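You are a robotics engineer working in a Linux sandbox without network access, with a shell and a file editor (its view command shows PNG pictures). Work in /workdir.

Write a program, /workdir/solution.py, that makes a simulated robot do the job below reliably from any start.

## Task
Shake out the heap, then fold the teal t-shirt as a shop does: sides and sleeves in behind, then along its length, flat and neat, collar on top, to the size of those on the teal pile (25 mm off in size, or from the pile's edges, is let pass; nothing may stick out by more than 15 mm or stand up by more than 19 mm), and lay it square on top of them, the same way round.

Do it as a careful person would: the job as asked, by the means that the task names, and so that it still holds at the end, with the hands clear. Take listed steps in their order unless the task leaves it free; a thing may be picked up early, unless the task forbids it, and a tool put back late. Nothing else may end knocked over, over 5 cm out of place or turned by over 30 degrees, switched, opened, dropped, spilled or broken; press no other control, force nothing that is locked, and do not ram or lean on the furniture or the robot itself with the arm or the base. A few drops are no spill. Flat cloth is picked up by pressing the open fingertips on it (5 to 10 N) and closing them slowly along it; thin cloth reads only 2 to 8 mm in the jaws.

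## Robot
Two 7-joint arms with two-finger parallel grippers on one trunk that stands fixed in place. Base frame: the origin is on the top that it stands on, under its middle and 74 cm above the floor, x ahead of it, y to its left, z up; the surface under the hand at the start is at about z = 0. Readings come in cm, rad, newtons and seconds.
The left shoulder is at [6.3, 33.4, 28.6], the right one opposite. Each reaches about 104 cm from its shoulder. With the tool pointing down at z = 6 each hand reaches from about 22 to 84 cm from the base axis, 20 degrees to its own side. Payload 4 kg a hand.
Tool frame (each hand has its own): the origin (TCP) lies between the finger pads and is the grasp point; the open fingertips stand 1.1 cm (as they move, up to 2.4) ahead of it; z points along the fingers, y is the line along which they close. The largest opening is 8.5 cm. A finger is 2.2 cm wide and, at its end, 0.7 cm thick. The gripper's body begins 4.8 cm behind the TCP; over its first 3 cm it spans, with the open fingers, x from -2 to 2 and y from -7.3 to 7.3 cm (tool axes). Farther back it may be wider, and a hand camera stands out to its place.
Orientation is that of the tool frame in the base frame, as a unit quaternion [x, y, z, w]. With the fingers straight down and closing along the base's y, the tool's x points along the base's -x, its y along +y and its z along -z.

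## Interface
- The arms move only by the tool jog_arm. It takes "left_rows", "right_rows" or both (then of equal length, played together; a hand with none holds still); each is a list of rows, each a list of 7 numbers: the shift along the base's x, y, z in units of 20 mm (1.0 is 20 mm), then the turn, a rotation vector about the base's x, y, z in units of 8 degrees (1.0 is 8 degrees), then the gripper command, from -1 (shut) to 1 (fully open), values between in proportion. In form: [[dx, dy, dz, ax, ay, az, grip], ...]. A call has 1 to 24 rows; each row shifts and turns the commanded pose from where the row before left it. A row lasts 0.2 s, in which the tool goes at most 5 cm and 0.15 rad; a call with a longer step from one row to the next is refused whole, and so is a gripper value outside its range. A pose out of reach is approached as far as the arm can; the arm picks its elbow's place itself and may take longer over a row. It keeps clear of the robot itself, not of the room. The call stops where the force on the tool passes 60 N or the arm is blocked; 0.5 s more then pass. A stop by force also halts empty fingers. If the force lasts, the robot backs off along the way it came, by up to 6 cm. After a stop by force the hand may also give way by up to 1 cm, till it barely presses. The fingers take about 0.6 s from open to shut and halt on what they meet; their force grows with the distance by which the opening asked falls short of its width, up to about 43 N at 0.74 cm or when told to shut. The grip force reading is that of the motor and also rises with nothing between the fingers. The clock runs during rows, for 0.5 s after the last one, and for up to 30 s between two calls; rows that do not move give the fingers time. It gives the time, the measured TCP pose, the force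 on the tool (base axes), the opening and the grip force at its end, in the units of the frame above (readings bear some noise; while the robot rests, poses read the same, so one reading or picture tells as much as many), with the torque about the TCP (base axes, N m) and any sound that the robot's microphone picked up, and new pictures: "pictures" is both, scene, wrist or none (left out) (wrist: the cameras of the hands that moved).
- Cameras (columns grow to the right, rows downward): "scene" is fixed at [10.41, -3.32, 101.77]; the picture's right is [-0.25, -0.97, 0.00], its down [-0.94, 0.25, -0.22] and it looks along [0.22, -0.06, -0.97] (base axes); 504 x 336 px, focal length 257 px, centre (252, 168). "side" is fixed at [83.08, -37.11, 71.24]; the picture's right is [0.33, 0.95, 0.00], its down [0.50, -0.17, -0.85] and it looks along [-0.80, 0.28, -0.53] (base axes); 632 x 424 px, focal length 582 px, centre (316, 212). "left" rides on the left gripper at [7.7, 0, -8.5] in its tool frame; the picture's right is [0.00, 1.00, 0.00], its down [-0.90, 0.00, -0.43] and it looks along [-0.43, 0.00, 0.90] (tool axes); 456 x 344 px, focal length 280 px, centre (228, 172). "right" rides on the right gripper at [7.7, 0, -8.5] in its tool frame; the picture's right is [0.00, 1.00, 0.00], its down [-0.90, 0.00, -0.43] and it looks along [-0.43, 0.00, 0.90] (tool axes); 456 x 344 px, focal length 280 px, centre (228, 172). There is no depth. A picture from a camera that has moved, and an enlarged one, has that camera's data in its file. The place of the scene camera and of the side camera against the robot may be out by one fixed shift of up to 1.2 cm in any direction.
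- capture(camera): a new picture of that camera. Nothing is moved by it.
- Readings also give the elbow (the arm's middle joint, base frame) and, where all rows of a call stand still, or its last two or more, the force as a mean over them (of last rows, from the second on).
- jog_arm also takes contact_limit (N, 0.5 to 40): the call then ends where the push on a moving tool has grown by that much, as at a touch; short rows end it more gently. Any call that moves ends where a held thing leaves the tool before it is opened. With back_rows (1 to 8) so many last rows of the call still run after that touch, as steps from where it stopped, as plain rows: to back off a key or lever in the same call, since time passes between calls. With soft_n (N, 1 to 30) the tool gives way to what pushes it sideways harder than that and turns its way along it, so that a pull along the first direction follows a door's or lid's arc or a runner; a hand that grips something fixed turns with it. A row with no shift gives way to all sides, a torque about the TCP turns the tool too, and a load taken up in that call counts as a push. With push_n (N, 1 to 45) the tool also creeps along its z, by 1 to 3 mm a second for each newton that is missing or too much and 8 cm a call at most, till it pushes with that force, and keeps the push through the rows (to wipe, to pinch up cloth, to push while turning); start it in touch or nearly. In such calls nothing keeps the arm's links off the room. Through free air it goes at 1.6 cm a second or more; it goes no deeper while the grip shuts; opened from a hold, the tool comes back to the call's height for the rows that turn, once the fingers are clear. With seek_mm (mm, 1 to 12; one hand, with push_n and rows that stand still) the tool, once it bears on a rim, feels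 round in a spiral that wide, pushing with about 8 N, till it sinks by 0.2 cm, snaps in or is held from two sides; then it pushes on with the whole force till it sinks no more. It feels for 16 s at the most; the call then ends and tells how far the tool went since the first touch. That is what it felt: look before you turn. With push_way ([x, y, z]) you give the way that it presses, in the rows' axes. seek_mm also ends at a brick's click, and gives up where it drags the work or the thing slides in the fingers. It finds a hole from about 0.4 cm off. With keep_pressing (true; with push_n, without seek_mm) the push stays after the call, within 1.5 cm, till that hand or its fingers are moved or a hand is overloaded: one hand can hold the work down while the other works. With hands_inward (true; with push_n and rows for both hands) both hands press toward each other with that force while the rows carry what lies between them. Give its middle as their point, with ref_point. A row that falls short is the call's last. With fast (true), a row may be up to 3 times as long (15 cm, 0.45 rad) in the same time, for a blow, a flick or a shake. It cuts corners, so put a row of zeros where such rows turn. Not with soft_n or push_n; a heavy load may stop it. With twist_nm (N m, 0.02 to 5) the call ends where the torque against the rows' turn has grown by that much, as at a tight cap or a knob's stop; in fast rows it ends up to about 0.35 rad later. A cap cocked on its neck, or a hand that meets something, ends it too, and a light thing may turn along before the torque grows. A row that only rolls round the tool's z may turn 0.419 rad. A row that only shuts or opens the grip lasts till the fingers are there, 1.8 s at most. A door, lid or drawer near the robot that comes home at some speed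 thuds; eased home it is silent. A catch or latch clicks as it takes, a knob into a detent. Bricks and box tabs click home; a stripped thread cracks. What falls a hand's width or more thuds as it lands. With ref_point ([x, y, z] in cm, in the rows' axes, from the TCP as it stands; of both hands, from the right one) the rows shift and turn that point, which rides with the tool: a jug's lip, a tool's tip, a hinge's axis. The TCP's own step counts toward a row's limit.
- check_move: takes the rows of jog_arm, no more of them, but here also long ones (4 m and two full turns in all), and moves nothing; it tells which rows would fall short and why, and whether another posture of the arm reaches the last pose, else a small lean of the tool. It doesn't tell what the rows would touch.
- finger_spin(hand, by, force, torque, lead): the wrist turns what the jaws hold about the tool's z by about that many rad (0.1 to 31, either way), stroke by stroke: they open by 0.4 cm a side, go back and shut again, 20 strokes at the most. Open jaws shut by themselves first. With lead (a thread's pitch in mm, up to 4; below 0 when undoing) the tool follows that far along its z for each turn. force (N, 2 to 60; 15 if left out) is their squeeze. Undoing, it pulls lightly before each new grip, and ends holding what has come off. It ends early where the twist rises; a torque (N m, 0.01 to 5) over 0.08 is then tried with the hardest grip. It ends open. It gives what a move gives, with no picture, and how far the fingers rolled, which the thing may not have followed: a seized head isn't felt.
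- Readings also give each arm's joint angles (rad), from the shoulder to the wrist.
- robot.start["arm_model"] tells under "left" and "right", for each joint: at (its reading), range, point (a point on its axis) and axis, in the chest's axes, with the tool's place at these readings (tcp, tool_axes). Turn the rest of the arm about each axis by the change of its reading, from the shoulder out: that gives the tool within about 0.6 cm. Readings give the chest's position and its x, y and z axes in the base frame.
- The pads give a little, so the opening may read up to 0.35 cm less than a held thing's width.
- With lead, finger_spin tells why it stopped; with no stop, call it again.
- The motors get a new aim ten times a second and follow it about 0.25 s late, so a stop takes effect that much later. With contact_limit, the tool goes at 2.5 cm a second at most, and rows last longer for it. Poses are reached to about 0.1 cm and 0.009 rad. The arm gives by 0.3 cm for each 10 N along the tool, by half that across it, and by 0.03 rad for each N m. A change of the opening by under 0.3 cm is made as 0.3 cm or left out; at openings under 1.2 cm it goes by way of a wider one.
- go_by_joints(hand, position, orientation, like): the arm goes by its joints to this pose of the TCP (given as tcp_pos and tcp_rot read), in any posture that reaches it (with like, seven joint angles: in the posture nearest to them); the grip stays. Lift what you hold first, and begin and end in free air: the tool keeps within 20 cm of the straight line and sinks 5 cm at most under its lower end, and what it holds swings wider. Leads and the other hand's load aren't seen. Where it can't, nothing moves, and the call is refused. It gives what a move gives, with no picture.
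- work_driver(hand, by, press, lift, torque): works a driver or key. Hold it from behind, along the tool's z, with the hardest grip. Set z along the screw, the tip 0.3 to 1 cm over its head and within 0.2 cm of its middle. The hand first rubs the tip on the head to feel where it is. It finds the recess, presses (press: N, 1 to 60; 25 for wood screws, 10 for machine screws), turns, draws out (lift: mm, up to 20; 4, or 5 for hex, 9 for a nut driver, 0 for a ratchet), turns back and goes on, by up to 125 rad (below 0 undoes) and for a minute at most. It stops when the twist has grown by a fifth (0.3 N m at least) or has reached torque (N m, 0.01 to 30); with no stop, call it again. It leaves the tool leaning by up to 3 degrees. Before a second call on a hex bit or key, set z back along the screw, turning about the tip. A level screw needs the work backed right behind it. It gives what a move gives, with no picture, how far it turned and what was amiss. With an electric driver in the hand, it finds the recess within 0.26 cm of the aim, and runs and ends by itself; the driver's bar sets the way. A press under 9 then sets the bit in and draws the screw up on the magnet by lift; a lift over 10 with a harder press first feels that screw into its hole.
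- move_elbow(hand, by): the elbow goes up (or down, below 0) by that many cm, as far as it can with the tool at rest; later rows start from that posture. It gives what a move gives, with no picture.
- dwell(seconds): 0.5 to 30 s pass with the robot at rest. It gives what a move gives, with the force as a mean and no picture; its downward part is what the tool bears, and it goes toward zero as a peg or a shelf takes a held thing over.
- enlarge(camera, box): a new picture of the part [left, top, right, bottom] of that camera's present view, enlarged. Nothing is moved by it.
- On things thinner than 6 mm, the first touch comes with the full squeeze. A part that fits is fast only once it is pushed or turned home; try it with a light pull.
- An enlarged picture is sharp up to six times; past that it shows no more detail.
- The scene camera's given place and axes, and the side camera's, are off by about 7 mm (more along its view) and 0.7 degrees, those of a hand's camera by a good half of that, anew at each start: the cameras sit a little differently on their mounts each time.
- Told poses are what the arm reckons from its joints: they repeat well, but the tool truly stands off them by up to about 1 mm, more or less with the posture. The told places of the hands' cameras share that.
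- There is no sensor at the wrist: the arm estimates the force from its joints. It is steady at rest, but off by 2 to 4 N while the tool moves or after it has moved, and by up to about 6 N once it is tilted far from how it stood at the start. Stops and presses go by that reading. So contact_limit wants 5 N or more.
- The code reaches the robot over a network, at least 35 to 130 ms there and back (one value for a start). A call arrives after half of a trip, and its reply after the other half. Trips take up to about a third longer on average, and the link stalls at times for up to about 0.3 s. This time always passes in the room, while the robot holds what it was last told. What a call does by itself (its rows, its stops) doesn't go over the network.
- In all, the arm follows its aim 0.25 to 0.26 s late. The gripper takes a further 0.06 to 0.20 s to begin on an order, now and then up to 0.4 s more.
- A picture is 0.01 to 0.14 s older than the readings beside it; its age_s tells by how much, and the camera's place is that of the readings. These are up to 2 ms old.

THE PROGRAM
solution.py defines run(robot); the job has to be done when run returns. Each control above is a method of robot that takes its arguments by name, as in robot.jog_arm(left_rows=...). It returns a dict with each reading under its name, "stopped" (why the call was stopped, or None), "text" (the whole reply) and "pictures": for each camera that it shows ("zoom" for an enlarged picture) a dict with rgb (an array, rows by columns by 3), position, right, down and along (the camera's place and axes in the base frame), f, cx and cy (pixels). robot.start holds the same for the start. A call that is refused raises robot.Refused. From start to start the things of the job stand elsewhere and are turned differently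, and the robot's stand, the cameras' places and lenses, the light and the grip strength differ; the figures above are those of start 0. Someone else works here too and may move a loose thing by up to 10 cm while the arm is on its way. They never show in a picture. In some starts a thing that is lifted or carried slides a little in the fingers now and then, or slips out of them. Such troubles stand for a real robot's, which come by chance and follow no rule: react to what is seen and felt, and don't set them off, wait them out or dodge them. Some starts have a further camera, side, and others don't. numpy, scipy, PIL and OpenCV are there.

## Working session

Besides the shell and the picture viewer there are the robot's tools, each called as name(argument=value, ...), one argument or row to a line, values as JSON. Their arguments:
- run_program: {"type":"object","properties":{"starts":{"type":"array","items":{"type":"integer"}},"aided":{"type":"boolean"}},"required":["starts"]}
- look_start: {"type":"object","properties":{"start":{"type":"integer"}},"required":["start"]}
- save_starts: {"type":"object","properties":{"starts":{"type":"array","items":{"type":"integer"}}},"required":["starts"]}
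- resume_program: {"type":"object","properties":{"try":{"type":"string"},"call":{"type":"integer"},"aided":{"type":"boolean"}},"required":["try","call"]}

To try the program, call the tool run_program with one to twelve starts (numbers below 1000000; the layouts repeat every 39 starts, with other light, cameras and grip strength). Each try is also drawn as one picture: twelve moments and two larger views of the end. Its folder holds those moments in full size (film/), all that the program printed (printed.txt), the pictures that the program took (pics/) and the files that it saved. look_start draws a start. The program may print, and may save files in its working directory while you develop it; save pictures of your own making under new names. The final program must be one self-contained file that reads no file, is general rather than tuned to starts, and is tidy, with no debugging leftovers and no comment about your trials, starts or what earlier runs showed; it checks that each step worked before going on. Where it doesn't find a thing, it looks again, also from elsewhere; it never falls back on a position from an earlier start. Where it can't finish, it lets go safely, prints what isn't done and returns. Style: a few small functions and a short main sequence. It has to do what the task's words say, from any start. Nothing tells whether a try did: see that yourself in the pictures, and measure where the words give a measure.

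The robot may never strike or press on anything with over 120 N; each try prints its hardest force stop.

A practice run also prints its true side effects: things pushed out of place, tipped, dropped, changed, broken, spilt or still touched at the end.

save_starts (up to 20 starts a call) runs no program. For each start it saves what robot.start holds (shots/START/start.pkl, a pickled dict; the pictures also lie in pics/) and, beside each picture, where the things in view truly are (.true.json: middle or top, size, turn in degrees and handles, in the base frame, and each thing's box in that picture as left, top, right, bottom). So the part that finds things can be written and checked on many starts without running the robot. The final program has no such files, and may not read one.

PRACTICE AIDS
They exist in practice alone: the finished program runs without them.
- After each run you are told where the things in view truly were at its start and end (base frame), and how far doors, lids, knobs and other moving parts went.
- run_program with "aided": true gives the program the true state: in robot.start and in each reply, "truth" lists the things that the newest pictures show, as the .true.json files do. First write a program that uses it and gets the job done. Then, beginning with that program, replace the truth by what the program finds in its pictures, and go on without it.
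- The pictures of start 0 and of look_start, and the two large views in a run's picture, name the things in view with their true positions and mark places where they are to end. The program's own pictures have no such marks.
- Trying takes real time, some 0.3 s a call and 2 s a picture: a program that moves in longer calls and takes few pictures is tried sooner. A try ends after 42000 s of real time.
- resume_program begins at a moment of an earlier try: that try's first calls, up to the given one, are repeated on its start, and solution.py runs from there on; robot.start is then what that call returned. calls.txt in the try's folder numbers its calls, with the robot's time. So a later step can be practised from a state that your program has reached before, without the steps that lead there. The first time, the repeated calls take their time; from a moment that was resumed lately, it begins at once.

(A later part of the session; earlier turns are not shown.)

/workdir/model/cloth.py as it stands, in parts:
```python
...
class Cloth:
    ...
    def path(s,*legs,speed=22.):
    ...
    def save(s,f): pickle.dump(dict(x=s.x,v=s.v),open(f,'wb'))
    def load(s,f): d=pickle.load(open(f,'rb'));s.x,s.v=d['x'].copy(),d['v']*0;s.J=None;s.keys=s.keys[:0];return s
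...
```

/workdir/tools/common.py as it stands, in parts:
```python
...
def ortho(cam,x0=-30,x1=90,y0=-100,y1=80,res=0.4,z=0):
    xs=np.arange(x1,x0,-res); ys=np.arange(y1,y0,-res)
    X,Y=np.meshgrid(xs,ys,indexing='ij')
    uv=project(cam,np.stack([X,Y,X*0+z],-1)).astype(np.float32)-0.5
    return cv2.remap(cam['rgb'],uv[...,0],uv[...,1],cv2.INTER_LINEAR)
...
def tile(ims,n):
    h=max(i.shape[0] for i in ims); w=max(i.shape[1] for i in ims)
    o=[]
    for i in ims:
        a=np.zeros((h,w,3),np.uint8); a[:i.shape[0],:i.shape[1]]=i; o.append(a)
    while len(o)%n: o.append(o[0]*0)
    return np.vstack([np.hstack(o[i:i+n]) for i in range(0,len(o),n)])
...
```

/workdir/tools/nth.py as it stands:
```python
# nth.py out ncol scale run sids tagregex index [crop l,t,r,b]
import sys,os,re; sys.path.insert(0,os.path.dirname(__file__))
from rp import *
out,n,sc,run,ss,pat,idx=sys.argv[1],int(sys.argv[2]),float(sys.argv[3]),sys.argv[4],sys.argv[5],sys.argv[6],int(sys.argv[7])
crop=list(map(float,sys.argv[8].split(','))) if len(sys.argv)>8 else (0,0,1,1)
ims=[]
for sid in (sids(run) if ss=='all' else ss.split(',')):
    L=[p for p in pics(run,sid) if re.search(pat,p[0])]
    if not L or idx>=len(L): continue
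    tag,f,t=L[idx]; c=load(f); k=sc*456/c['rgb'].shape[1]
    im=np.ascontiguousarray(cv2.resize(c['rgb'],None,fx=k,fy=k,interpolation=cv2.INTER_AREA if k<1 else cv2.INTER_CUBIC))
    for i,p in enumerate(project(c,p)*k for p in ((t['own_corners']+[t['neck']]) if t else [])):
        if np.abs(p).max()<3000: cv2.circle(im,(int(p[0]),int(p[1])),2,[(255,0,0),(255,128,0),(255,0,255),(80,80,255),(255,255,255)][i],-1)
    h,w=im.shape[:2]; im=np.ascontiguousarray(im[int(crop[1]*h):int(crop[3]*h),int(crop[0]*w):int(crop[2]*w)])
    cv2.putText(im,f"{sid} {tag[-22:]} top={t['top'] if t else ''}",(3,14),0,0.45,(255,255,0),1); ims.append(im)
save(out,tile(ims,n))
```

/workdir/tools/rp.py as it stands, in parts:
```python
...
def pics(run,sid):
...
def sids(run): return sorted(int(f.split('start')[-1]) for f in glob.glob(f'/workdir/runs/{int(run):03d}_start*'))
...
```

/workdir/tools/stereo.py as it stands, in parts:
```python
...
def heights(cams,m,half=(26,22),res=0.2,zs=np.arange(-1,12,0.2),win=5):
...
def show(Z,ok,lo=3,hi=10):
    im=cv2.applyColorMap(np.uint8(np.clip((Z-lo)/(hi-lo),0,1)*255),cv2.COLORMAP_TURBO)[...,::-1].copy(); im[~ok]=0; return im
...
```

View /workdir/view/a.png

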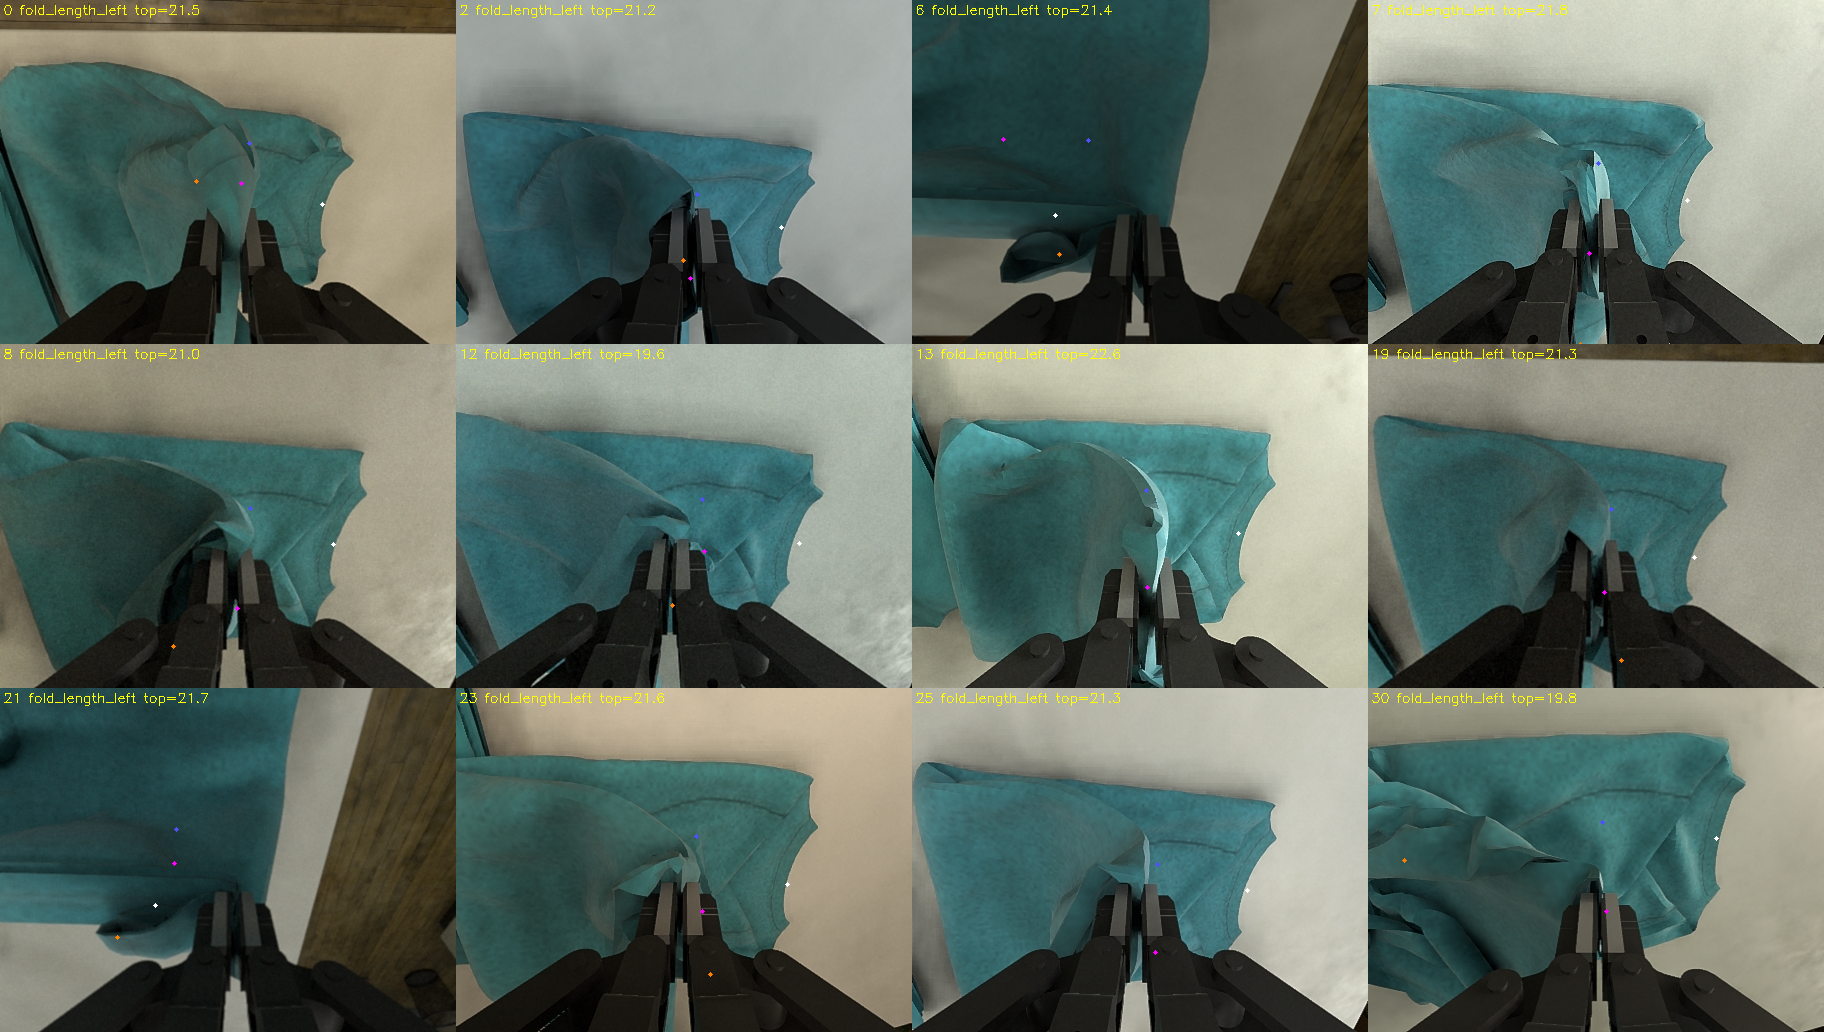

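View /workdir/view/b.png

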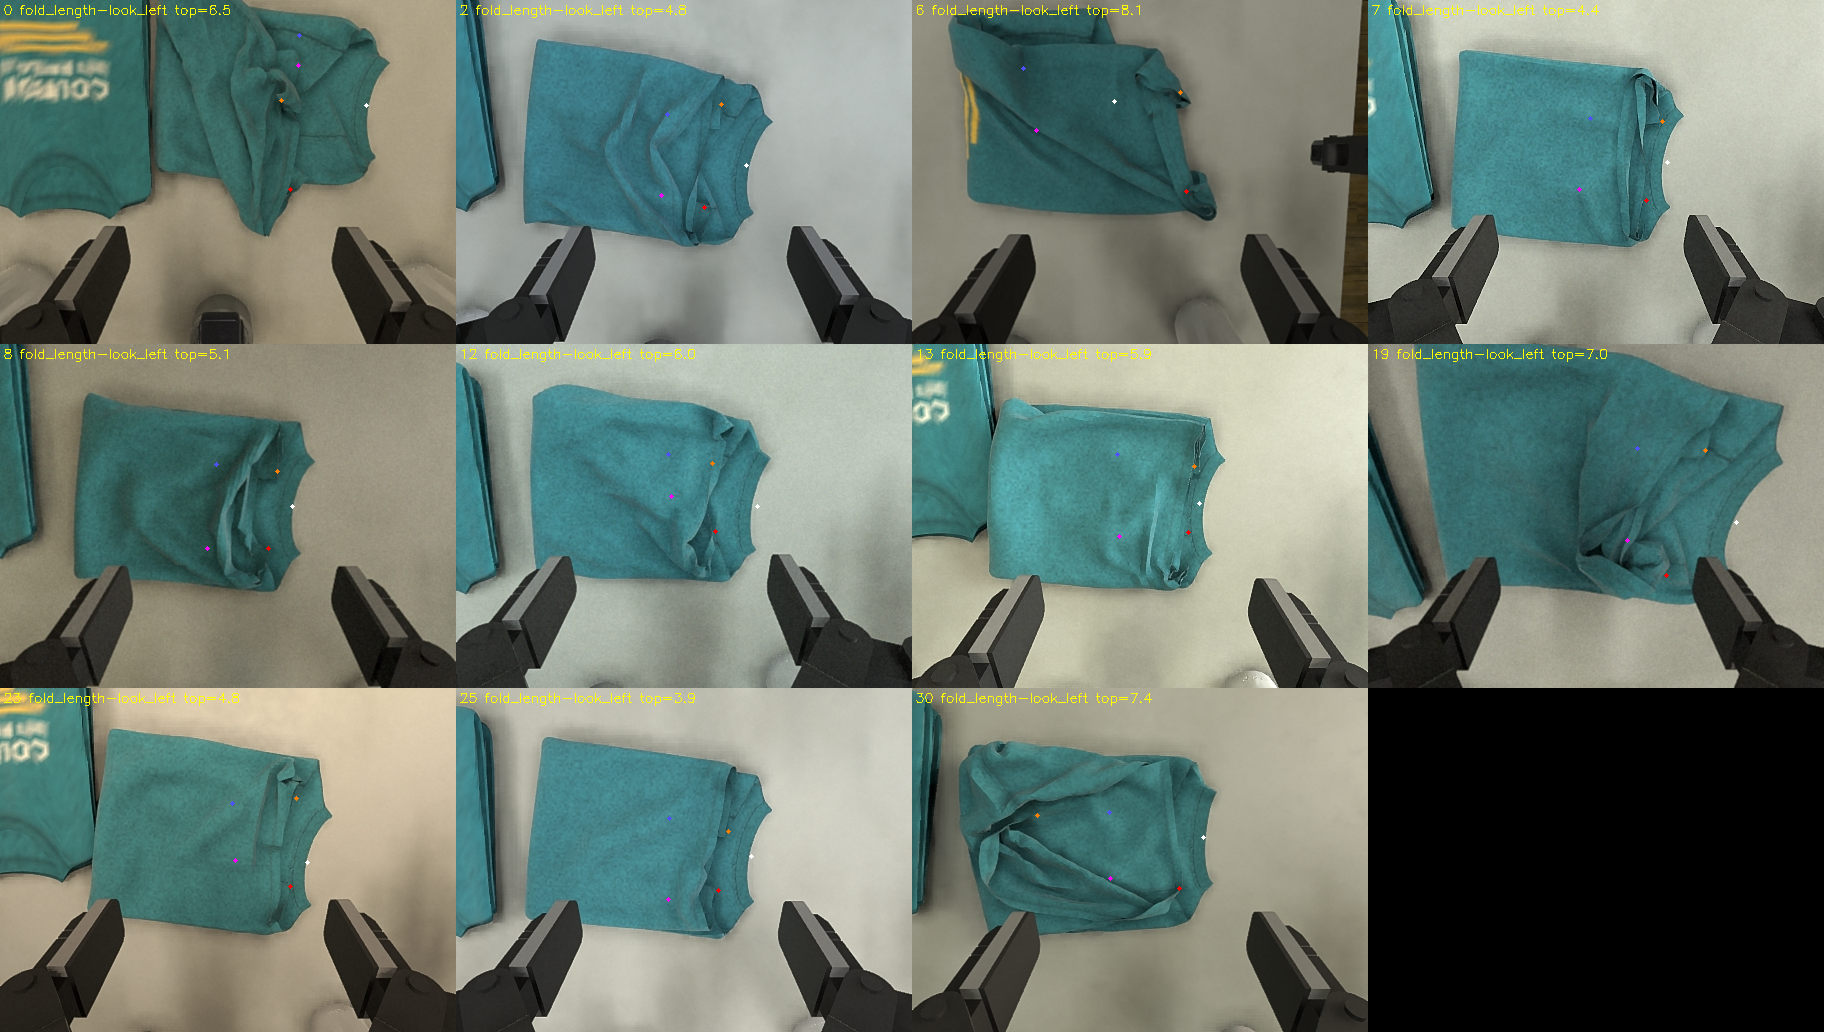

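```bash
cd /workdir; python tools/nth.py view/a.png 4 1.0 015 all 'end0' 0; python tools/rp.py view/b.png 5 0.85 raw 015 7,8,12,13,25 'clamp_side|lifted_side|over_side|put_side|end_side'; grep -E "^(11[0-9]|12[0-9]) |SHORT" runs/015_start19/log.txt | cut -c1-330 | tail -22
```

```text
## SHORT hand=left want=[50.0, -9.1, 4.2] text=t: 284.6
## SHORT hand=right want=[30.4, -5.5, 4.2] text=t: 284.6
## SHORT hand=left want=[53.9, -4.1, 23.0] text=t: 287.5
## SHORT hand=right want=[33.9, -2.5, 22.5] text=t: 287.5
110 fold_length/look/move t=291.0 real=5087 | [45.83, 3.67, 22.35] F[0.7, 1.2, -2.7] w8.51/0.1 | [35.98, -42.03, 21.93] F[0.2, 1.0, 2.3] w8.51/0.1 
## SHORT hand=left want=[38.5, -3.0, 35.4] text=t: 291.0
111 PIC fold_length-look_left [[32.0, -5.0, 2.1], [47.4, -7.8, 1.0], [36.9, 0.1, 1.9], [47.7, -0.6, 1.2]] neck [38.5, -13.3, 0.2] open 0.29 top 7.0 box [[51.5, -15.0, 1.3], [58.0, 19.4, 1.1], [30.1, 22.1, 1.6], [27.2, -11.0, 1.0]]
112 lay_on_pile/move t=292.0 real=5088 | [46.06, 3.41, 22.27] F[-1.9, 0.4, -0.3] w8.51/0.0 | [35.99, -42.03, 21.93] F[0.1, 1.0, 2.3] w8.51/0.2 
## SHORT hand=left want=[50.4, -9.1, 14.0] text=t: 292.0
113 lay_on_pile/pinch/move t=293.3 real=5089 | [46.15, 3.28, 22.04] F[-1.0, 2.3, 0.8] w6.52/0.0 | [35.23, -38.23, 20.73] F[0.3, -1.1, 0.9] w6.52/0.0 
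## SHORT hand=left want=[49.6, -12.7, 10.5] text=t: 293.3
## SHORT hand=right want=[29.1, -7.8, 10.5] text=t: 293.3
114 lay_on_pile/pinch/move t=294.1 real=5090 | [46.23, 3.21, 21.96] F[-0.6, 1.6, 2.0] w6.52/0.1 | [34.84, -36.13, 19.54] F[0.5, -0.4, 1.5] w6.52/0.0 
## SHORT hand=left want=[49.6, -12.7, 3.5] text=t: 294.1
## SHORT hand=right want=[29.1, -7.8, 3.5] text=t: 294.1
115 lay_on_pile/pinch t=297.9 real=5094 | [46.27, 3.18, 20.43] F[0.5, 1.2, 0.0] w0.0/24.7 | [34.81, -36.15, 18.39] F[0.4, -0.3, 2.7] w0.0/24.9 
116 PIC trouble_scene [[32.0, -5.0, 2.1], [47.4, -7.8, 1.0], [36.9, 0.1, 1.9], [47.7, -0.6, 1.2]] neck [38.5, -13.3, 0.2] open 0.29 top 7.0 box [[51.5, -15.0, 1.3], [58.0, 19.4, 1.1], [30.1, 22.1, 1.6], [27.2, -11.0, 1.0]]
117 PIC trouble_side [[32.0, -5.0, 2.1], [47.4, -7.8, 1.0], [36.9, 0.1, 1.9], [47.7, -0.6, 1.2]] neck [38.5, -13.3, 0.2] open 0.29 top 7.0 box [[51.5, -15.0, 1.3], [58.0, 19.4, 1.1], [30.1, 22.1, 1.6], [27.2, -11.0, 1.0]]
```

View /workdir/view/a.png

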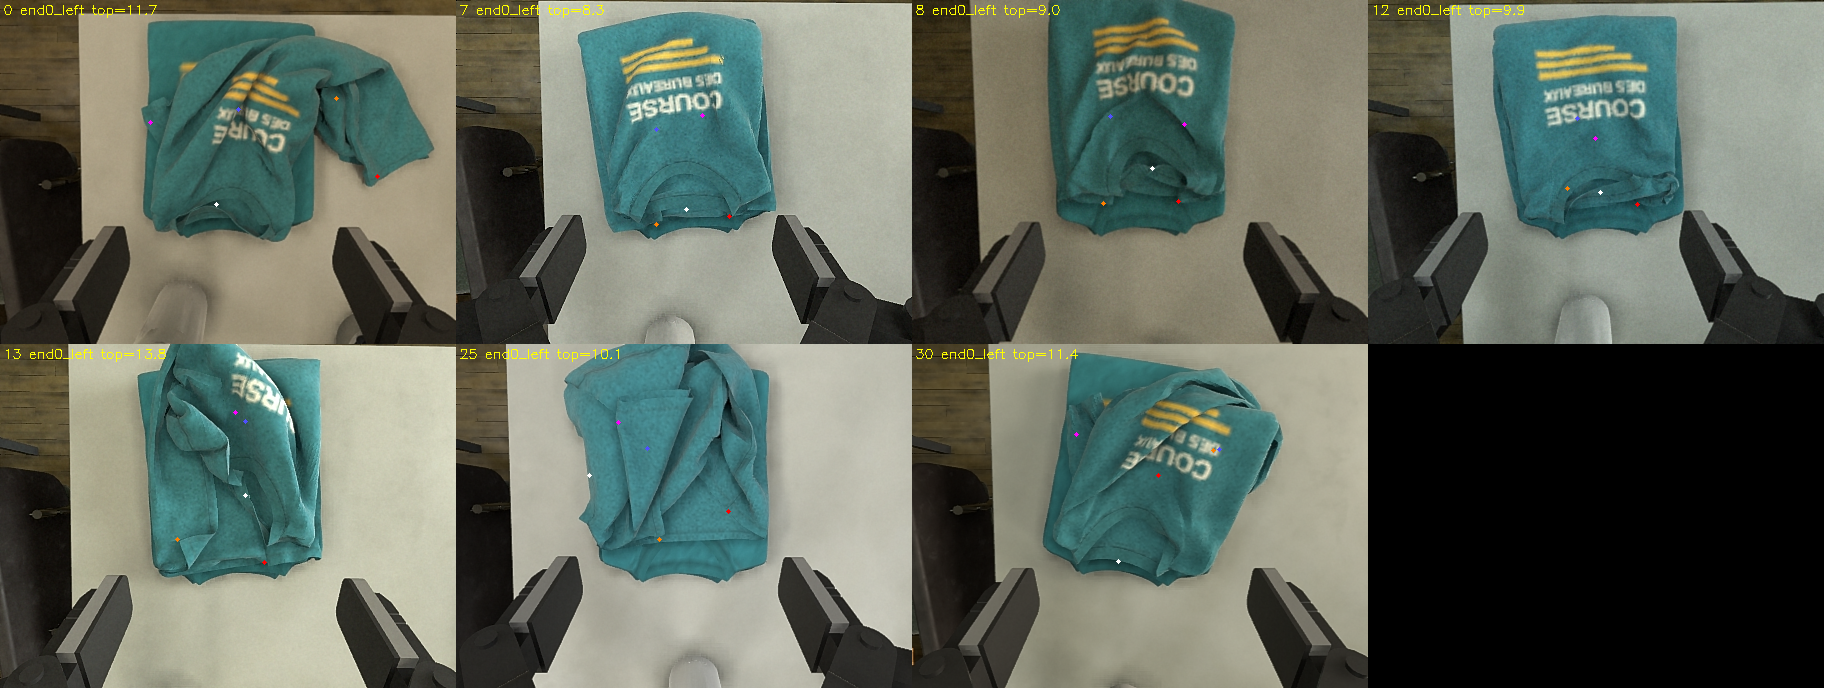

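View /workdir/view/b.png

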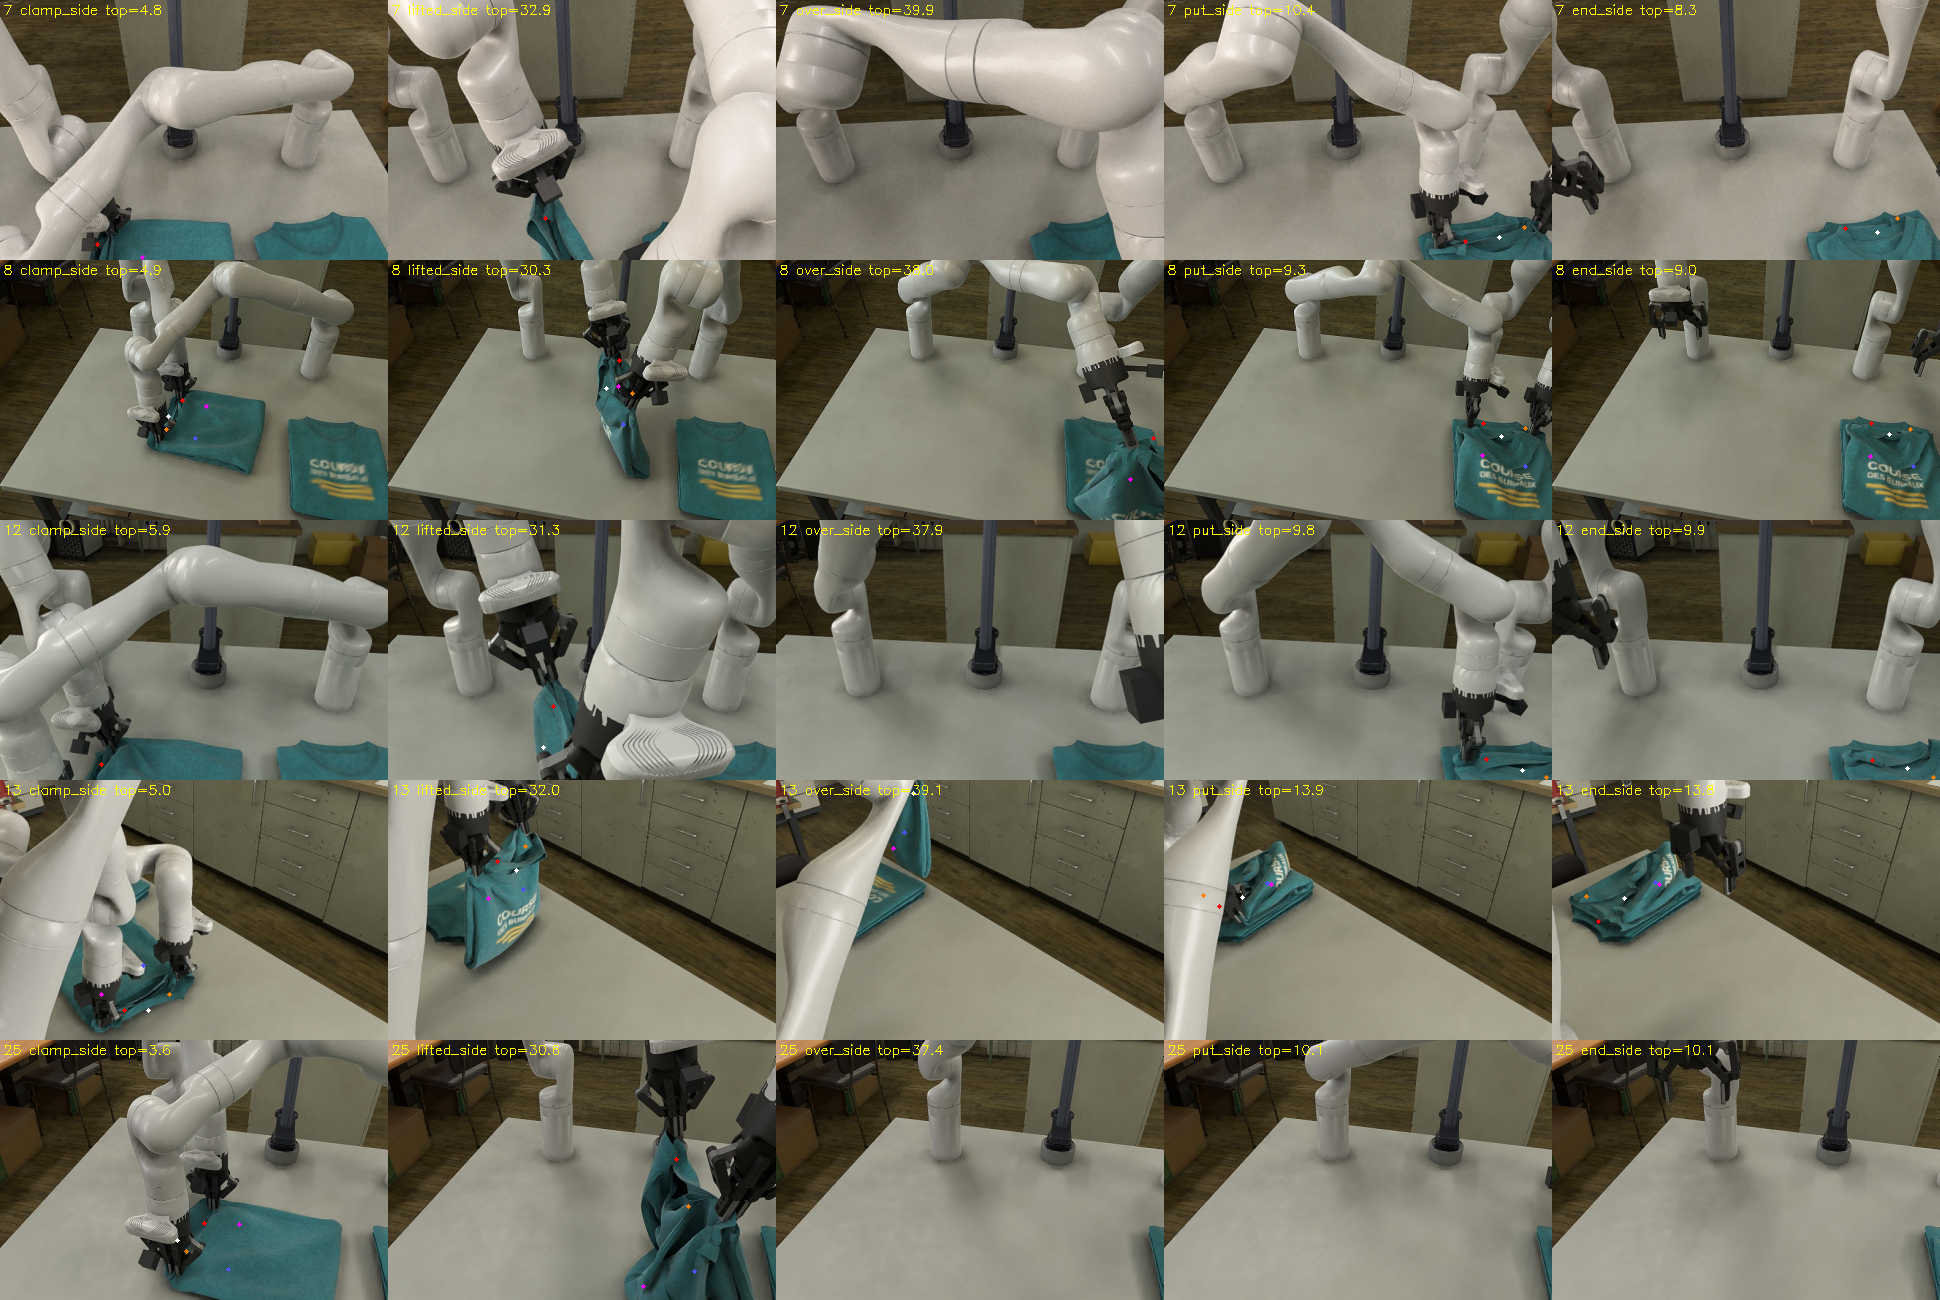

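```bash
cd /workdir; cat tools/stereo.py; cat model/cloth.py | head -60; ls model; nproc; which gcc g++ cc clang; python -c "import numba" ; python - <<'EOF'
import re
prev=(0,0);last=None;acc={}
for l in open('/workdir/runs/015_start7/log.txt'):
    m=re.match(r'(\d+) (\S+) t=([\d.]+) real=(\d+)',l)
    if not m: continue
    t,r=float(m.group(3)),int(m.group(4)); k='/'.join(m.group(2).split('/')[:2]); a=acc.setdefault(k,[0,0]); a[0]+=t-prev[0]; a[1]+=r-prev[1]; prev=(t,r)
for k,v in acc.items(): print(k,round(v[0]),v[1],end=' | ')
EOF
```

```text
import sys,os; sys.path.insert(0,os.path.dirname(__file__))
from common import *
from scipy import ndimage
def teal(rgb):
    r,g,b=cv2.split(cv2.GaussianBlur(rgb.astype(np.float32),(0,0),0.9)+1.5)
    return ndimage.binary_fill_holes(ndimage.binary_opening((r<0.7*g)&(b>0.72*g)&(b<1.5*g)))
def heights(cams,m,half=(26,22),res=0.2,zs=np.arange(-1,12,0.2),win=5):
    x0,x1,y0,y1=m[0]-half[0],m[0]+half[0],m[1]-half[1],m[1]+half[1]
    G=[]
    for c in cams:
        g=np.log(c['rgb'].astype(np.float32).sum(2)+10); g=cv2.GaussianBlur(g,(0,0),0.7)-cv2.GaussianBlur(g,(0,0),2.5)
        g/=np.sqrt(cv2.GaussianBlur(g*g,(0,0),3))+1e-4
        G.append(dict(c,rgb=g))
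    M=[dict(c,rgb=teal(c['rgb']).astype(np.float32)) for c in cams]
    S=[]
    for z in zs:
        o=[ortho(g,x0,x1,y0,y1,res,z) for g in G]
        S.append(np.mean([cv2.GaussianBlur(o[i]*o[j],(0,0),win) for i in range(len(o)) for j in range(i)],0))
    S=ndimage.gaussian_filter1d(np.array(S),1,axis=0); k=S.argmax(0); Z=zs[k]; q=S.max(0)
    Z=ndimage.median_filter(Z,5)
    xs=np.arange(x1,x0,-res); ys=np.arange(y1,y0,-res); X,Y=np.meshgrid(xs,ys,indexing='ij')
    P=np.stack([X,Y,Z],-1); ok=q>0.22
    for mm in M:
        uv=project(mm,P).astype(np.float32)-0.5; ok&=cv2.remap(mm['rgb'],uv[...,0],uv[...,1],cv2.INTER_LINEAR)>0.5
    return Z,ok,q
def show(Z,ok,lo=3,hi=10):
    im=cv2.applyColorMap(np.uint8(np.clip((Z-lo)/(hi-lo),0,1)*255),cv2.COLORMAP_TURBO)[...,::-1].copy(); im[~ok]=0; return im
if __name__=='__main__':
    import rp
    ims=[]
    for sid,m in ((0,(36.9,24.4)),(13,(48,19)),(23,(51,19))):
        P={t:(load(f),tr) for t,f,tr in rp.pics(8,sid)}
        cams=[P['end0_left'][0],P['end1_left'][0]]; m=[cams[0]['position'][0]+4,cams[0]['position'][1]]
        Z,ok,q=heights(cams,m); print(sid,np.percentile(Z[ok],[5,25,50,75,95,99]).round(1),P['end0_left'][1]['top'],q[ok].mean())
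        ims+= [show(Z,ok),ortho(cams[1],m[0]-26,m[0]+26,m[1]-22,m[1]+22,0.2,7)]
    save('/tmp/a.png',cv2.resize(tile(ims,6),None,fx=1.3,fy=1.3))
"""A small cloth model of my own (cm, s, mass per area 1) to compare manoeuvres."""
import os; os.environ['OMP_NUM_THREADS']=os.environ['OPENBLAS_NUM_THREADS']='1'
import numpy as np, cv2, pickle, copy
from scipy import sparse, ndimage
from scipy.spatial import cKDTree
from scipy.spatial.transform import Rotation as R, Slerp
cv2.setNumThreads(1)
G=981.
fr=lambda a,n:float(round(a,n))
def mesh(nv=18,nu=26):
    top=lambda v: np.interp(abs(v),[0,4.5,7.7,10,14.3,22.7],[2.2,1.7,0.0,2.2,4,7.3])
    ids={};P=[]
    for i in range(nu+1):
        for j in range(nv+1):
            v=-22.7+45.4*j/nv; t=i/nu; u=67.5*t+top(v)*max(0,1-t/0.42)
            ids[i,j]=len(P);P.append((u,v))
    na=int(round(28.4/67.5*nu)); ns=5; Q=[(i,j) for i in range(nu) for j in range(nv)]
    for s,j0 in ((1,nv),(-1,0)):
        for k in range(1,ns+1):
            for i in range(na+1):
                a=np.array(P[ids[i,j0]]); e=np.array([17.3,36*s])+(np.array([30.2,29.8*s])-[17.3,36*s])*i/na
                ids[i,j0+s*k]=len(P);P.append(tuple(a+(e-a)*k/ns))
            Q+=[(i,j0+k-1 if s>0 else j0-k) for i in range(na)]
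    T=[];D=set()
    for i,j in Q:
        a,b,c,d=ids[i,j],ids[i+1,j],ids[i+1,j+1],ids[i,j+1]
        sl=j<0 or j>=nv
        first=(np.linalg.norm(np.subtract(P[a],P[c]))<np.linalg.norm(np.subtract(P[b],P[d]))) if sl else (i+j)%2
        if first: T+=[(a,b,c),(a,c,d)];D.add((min(a,c),max(a,c)))
        else: T+=[(a,b,d),(b,c,d)];D.add((min(b,d),max(b,d)))
    return np.array(P),np.array(T),D
def dot(a,b): return np.einsum('ij,ij->i',a,b)
class Cloth:
    def __init__(s,lb=1.35,mu=0.8,mut=0.35,shear=0.01,nv=18,nu=26):
        s.uv,s.T,D=mesh(nv,nu);s.n=n=len(s.uv);s.mu,s.mut=mu,mut;s.dt=6e-4;s.h=0.4
        E={}
        for t in s.T:
            for k in range(3): E.setdefault((min(t[k],t[(k+1)%3]),max(t[k],t[(k+1)%3])),[]).append(t[(k+2)%3])
        s.E=np.array(list(E));s.L=np.linalg.norm(s.uv[s.E[:,0]]-s.uv[s.E[:,1]],axis=1)
        cr=lambda a,b:abs(a[...,0]*b[...,1]-a[...,1]*b[...,0])
        s.m=cr(s.uv[s.T[:,1]]-s.uv[s.T[:,0]],s.uv[s.T[:,2]]-s.uv[s.T[:,0]]).sum()/2/n
        s.k=np.array([4e5*(shear if e in D else 1) for e in E])
        ne=len(s.E);s.B=sparse.csr_matrix((np.tile([1.,-1],ne),(np.repeat(np.arange(ne),2),s.E.ravel())),(ne,n));s.BT=s.B.T.tocsr()
        r,c,w,cm=[],[],[],[];k=0
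        cot=lambda a,b:(a@b)/cr(a,b)
        for (a,b),o in E.items():
            if len(o)<2: continue
            x0,x1,x2,x3=s.uv[[a,b,*o]];e0,e1,e2,e3,e4=x1-x0,x2-x0,x3-x0,x2-x1,x3-x1
            c01,c02,c03,c04=cot(e0,e1),cot(e0,e2),cot(-e0,e3),cot(-e0,e4);A=(cr(e0,e1)+cr(e0,e2))/2
            K=np.array([c03+c04,c01+c02,-c01-c03,-c02-c04])/np.sqrt(A); q=min(1,3.0/np.linalg.norm(K));K*=q;cm.append(2*q*np.linalg.norm(e0)/np.sqrt(A))
            r+=[k]*4;c+=[a,b,*o];w+=list(K);k+=1
        K=sparse.csr_matrix((w,(r,c)),(k,n));s.K=K;s.KT=K.T.tocsr()*G*lb**3/s.m;s.cm=np.array(cm)
        body=np.arange(ne)[[e not in D for e in E]]
        s.S=sparse.vstack([sparse.eye(n),abs(s.B)[body]/2]).tocsr();s.suv=s.S@s.uv;s.tuv=s.uv[s.T].mean(1)
        s.x=np.c_[s.uv,np.full(n,0.2)];s.v=s.x*0;s.keys=np.zeros(0,int);s.an=np.zeros((0,3));s.sg=np.zeros(0);s.ag=s.x*0
        s.pile=None;s.hands={};s.i=0;s.snaps=[];s.drag=1.5;s.J=None
    def pairs(s):
        x=s.x;p=s.S@x;A=x[s.T[:,0]];e1=x[s.T[:,1]]-A;e2=x[s.T[:,2]]-A;N=np.cross(e1,e2);a2=np.linalg.norm(N,axis=1)+1e-9;N/=a2[:,None]
        g1=np.cross(e2,N)/a2[:,None];g2=np.cross(N,e1)/a2[:,None]
        m=cKDTree(p).sparse_distance_matrix(cKDTree(A+(e1+e2)/3),2.1,output_type='ndarray');i,t=m['i'],m['j']
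cloth.py
down.pkl
packet1.35_0.01.pkl
packet1.35_0.04.pkl
packet1.6_0.01.pkl
pk.pkl
strip1.4.pkl
strip2.0.pkl
t0.py
t1.py
t2.py
t3.py
t4.py
t5.py
up.pkl
2
go 16 11 | find_pile/look 5 3 | find_pile/feel_height 9 11 | lift_heap/overview 6 6 | lift_heap/go 4 3 | lift_heap/find_tip 2 3 | lift_heap/pinch 20 548 | lift_heap/move 6 178 | lift_heap/shake 2 49 | catch_lowest/move 8 196 | catch_lowest/set_grip 2 37 | lay_diagonal/move 10 264 | lay_diagonal/shake 3 70 | lay_diagonal/set_grip 1 29 | lay_diagonal/look 3 58 | take_shoulder/pinch 22 544 | take_shoulder/move 4 91 | take_shoulder/stretch 2 30 | draw_over_edge/move 25 666 | draw_over_edge/shake 7 149 | draw_over_edge/release 14 195 | draw_over_edge/overview 22 27 | take_far_line/pinch 40 912 | take_far_line/move 8 248 | fold_far_side/pinch 10 131 | fold_far_side/move 4 112 | fold_far_side/release 6 124 | fold_far_side/overview 8 11 | fold_length/move 16 217 | fold_length/pinch 20 518 | fold_length/release 3 56 | fold_length/look 1 1 | lay_on_pile/move 15 227 | lay_on_pile/pinch 16 297 | lay_on_pile/release 6 77 | inspect/move 10 9 | inspect/look 4 3 | which: no gcc in (/usr/local/sbin:/usr/local/bin:/usr/sbin:/usr/bin:/sbin:/bin)
which: no g++ in (/usr/local/sbin:/usr/local/bin:/usr/sbin:/usr/bin:/sbin:/bin)
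which: no cc in (/usr/local/sbin:/usr/local/bin:/usr/sbin:/usr/bin:/sbin:/bin)
which: no clang in (/usr/local/sbin:/usr/local/bin:/usr/sbin:/usr/bin:/sbin:/bin)
Traceback (most recent call last):
  File "<string>", line 1, in <module>
    import numba
ModuleNotFoundError: No module named 'numba'
```

```bash
cd /workdir; python - <<'EOF'
import re,glob
for s in (0,6,8,30):
  prev=0; out=[]
  for l in open(f'/workdir/runs/015_start{s}/log.txt'):
    m=re.match(r'(\d+) (\S+) t=([\d.]+) real=(\d+)',l)
    if not m: continue
    t=float(m.group(3))
    if re.search('pinch$|squeeze$|set_grip$',m.group(2)): out.append(f"{m.group(2).split('/')[-1][:3]} {t-prev:.1f} "+','.join(f'{a}/{float(b):.0f}' for a,b in re.findall(r'w([\d.]+)/([\d.]+)',l) if float(a)<6))
    prev=t
  print(s,' | '.join(out))
EOF
cat > tools/hm.py <<'EOF'
# hm.py out run sids [tag] : height maps of the end state
import sys,os,re; sys.path.insert(0,os.path.dirname(__file__))
from stereo import *
import rp
out,run,ss=sys.argv[1:4]; tags=(sys.argv[4] if len(sys.argv)>4 else 'end').split(','); ims=[]
for sid in (rp.sids(run) if ss=='all' else ss.split(',')):
    P={t:(load(f),tr) for t,f,tr in rp.pics(run,sid)}
    for tag in tags:
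        if tag+'1_left' not in P: continue
        cams=[P[tag+'0_left'][0],P[tag+'1_left'][0]]; m=[cams[0]['position'][0]+4,cams[0]['position'][1]]
        Z,ok,q=heights(cams,m,half=(23,19)); tr=P[tag+'0_left'][1]; on=ok&(Z>4.2)
        print(sid,tag,np.percentile(Z[on],[5,25,50,75,95,99.5]).round(1),tr and tr['top'])
        a=show(Z,ok,4,9); b=np.ascontiguousarray(ortho(cams[1],m[0]-23,m[0]+23,m[1]-19,m[1]+19,0.2,5.5)); k=1.5
        im=cv2.resize(np.hstack([a[:b.shape[0],:b.shape[1]],b[:a.shape[0],:a.shape[1]]]),None,fx=k,fy=k); cv2.putText(im,f"{sid} {tag} top={tr and tr['top']} med={np.median(Z[on]):.1f}",(3,14),0,0.5,(255,255,255),1); ims.append(im)
save(out,tile(ims,3))
EOF
python tools/hm.py view/a.png 015 7,8,12
```

```text
0 pin 7.6 0.84/23 | set 2.2 0.36/43,0.76/20 | set 1.2 0.36/43,5.12/0 | pin 7.3 0.36/43,0.48/8 | squ 2.1 0.36/42,0.32/43 | set 1.2 3.48/0,3.52/0 | pin 6.7 0.4/5,0.2/43 | squ 2.1 0.2/43,0.2/43 | set 1.2 3.52/0,3.48/0 | pin 3.2 0.4/43,0.36/42 | set 1.1 3.48/0,3.56/0 | pin 3.3 0.24/43,0.2/43 | set 1.2 2.52/0,2.48/0 | pin 11.2 0.8/19,0.68/13 | squ 6.7 0.76/19,0.64/11 | squ 1.3 0.76/19,0.44/43 | set 2.5 2.52/0,2.52/0 | pin 9.1 0.76/20,0.4/43 | set 6.0 2.96/0,3.04/0
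6 pin 8.8 0.84/6 | squ 2.9 0.66/20 | set 2.0 0.24/35,0.66/20 | set 1.2 0.24/35,5.11/0 | pin 3.0 0.24/35,0.28/34 | set 1.2 3.57/0,3.46/0 | pin 8.5 0.77/4,0.21/23 | squ 1.9 0.32/35,0.21/23 | set 1.3 3.53/0,3.53/0 | pin 4.0 0.28/29,0.32/32 | set 1.2 3.53/0,3.53/0 | pin 2.8 0.24/32,0.24/29 | set 1.1 2.55/0,2.55/0 | pin 9.4 0.63/4,0.73/8 | squ 2.1 0.38/35,0.56/27 | set 1.3 4.51/0,4.51/0 | pin 4.1 0.0/25,0.0/28
8 pin 8.2 0.85/8 | squ 6.7 0.79/6 | squ 1.3 0.56/25 | set 2.4 0.32/25,0.49/23 | set 1.2 0.29/25,5.08/0 | pin 3.6 0.29/25,0.23/21 | set 1.1 3.47/0,3.53/0 | pin 8.3 0.76/3,0.23/23 | squ 2.2 0.32/25,0.23/23 | set 2.1 3.53/0,3.53/0 | pin 8.5 0.59/3,0.68/4 | squ 2.8 0.29/24,0.36/24 | set 1.4 3.47/0,3.47/0 | pin 3.8 0.32/25,0.2/23 | set 1.2 2.52/0,2.52/0 | pin 8.0 0.76/3,0.43/25 | squ 2.1 0.4/25,0.43/25 | set 1.2 2.48/0,2.48/0 | pin 8.6 0.72/5,0.68/14 | squ 2.5 0.4/25,0.43/26 | set 1.2 3.01/0,2.95/0
30 pin 7.8 0.8/9 | squ 1.8 0.56/25 | set 2.0 0.27/38,0.56/24 | set 1.2 0.27/38,5.12/0 | pin 4.0 0.27/38,0.24/37 | set 2.2 3.49/0,3.52/0 | pin 4.2 0.32/36,0.32/38 | set 1.2 3.52/0,3.49/0 | pin 4.6 0.2/32,0.32/31 | set 1.2 3.52/0,3.49/0 | pin 4.0 0.2/30,0.27/30 | set 1.2 2.48/0,2.48/0 | pin 8.4 0.15/38,0.12/23 | set 1.1 2.48/0,2.48/0 | pin 10.0 0.71/7,0.68/10 | squ 7.4 0.44/38,0.59/6 | squ 1.8 0.44/38,0.36/37 | set 1.3 2.99/0,3.04/0
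7 end [4.6 5.8 6.4 7.  7.6 8. ] 8.3
8 end [5.2 6.4 6.8 7.6 8.6 9.8] 9.0
12 end [5.4 6.4 7.  8.  9.2 9.8] 9.9
```

View /workdir/view/a.png

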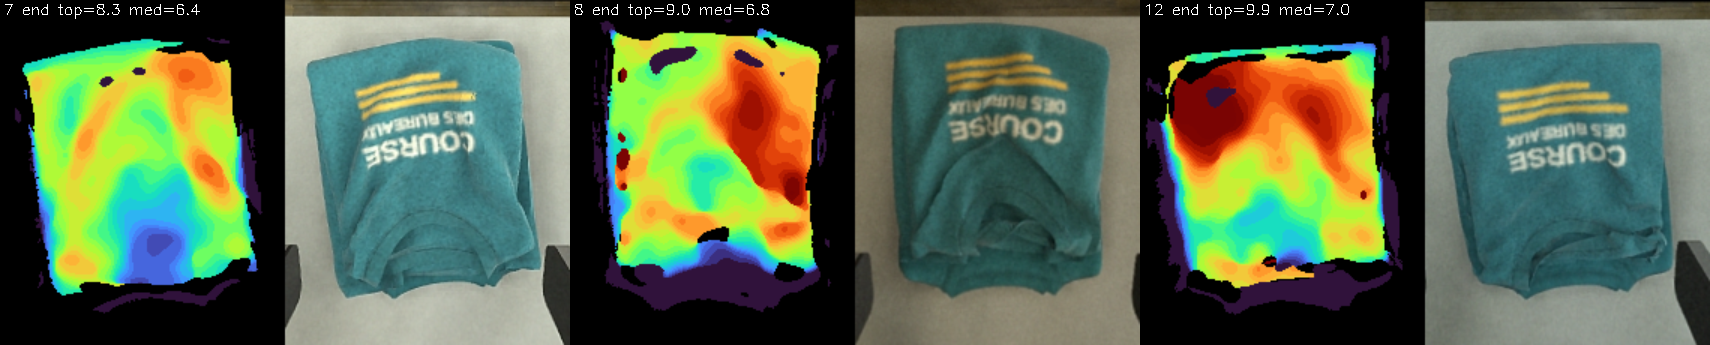

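```bash
cd /workdir; ls; wc -l src/*.py; cat tools/build.sh
```

```text
model
old
pics
runs
shots
solution.py
src
start0
tools
view
  117 src/arms.py
  128 src/base.py
  226 src/core.py
   62 src/dev.py
   11 src/e1.py
   20 src/e2.py
   64 src/e3.py
  204 src/e4.py
    4 src/ident.py
  296 src/main.py
   19 src/plan.py
   24 src/plan_kin.py
    1 src/st.py
 1176 total
cd /workdir; cat src/core.py src/arms.py src/main.py src/dev.py src/ident.py src/plan.py > solution.py
```

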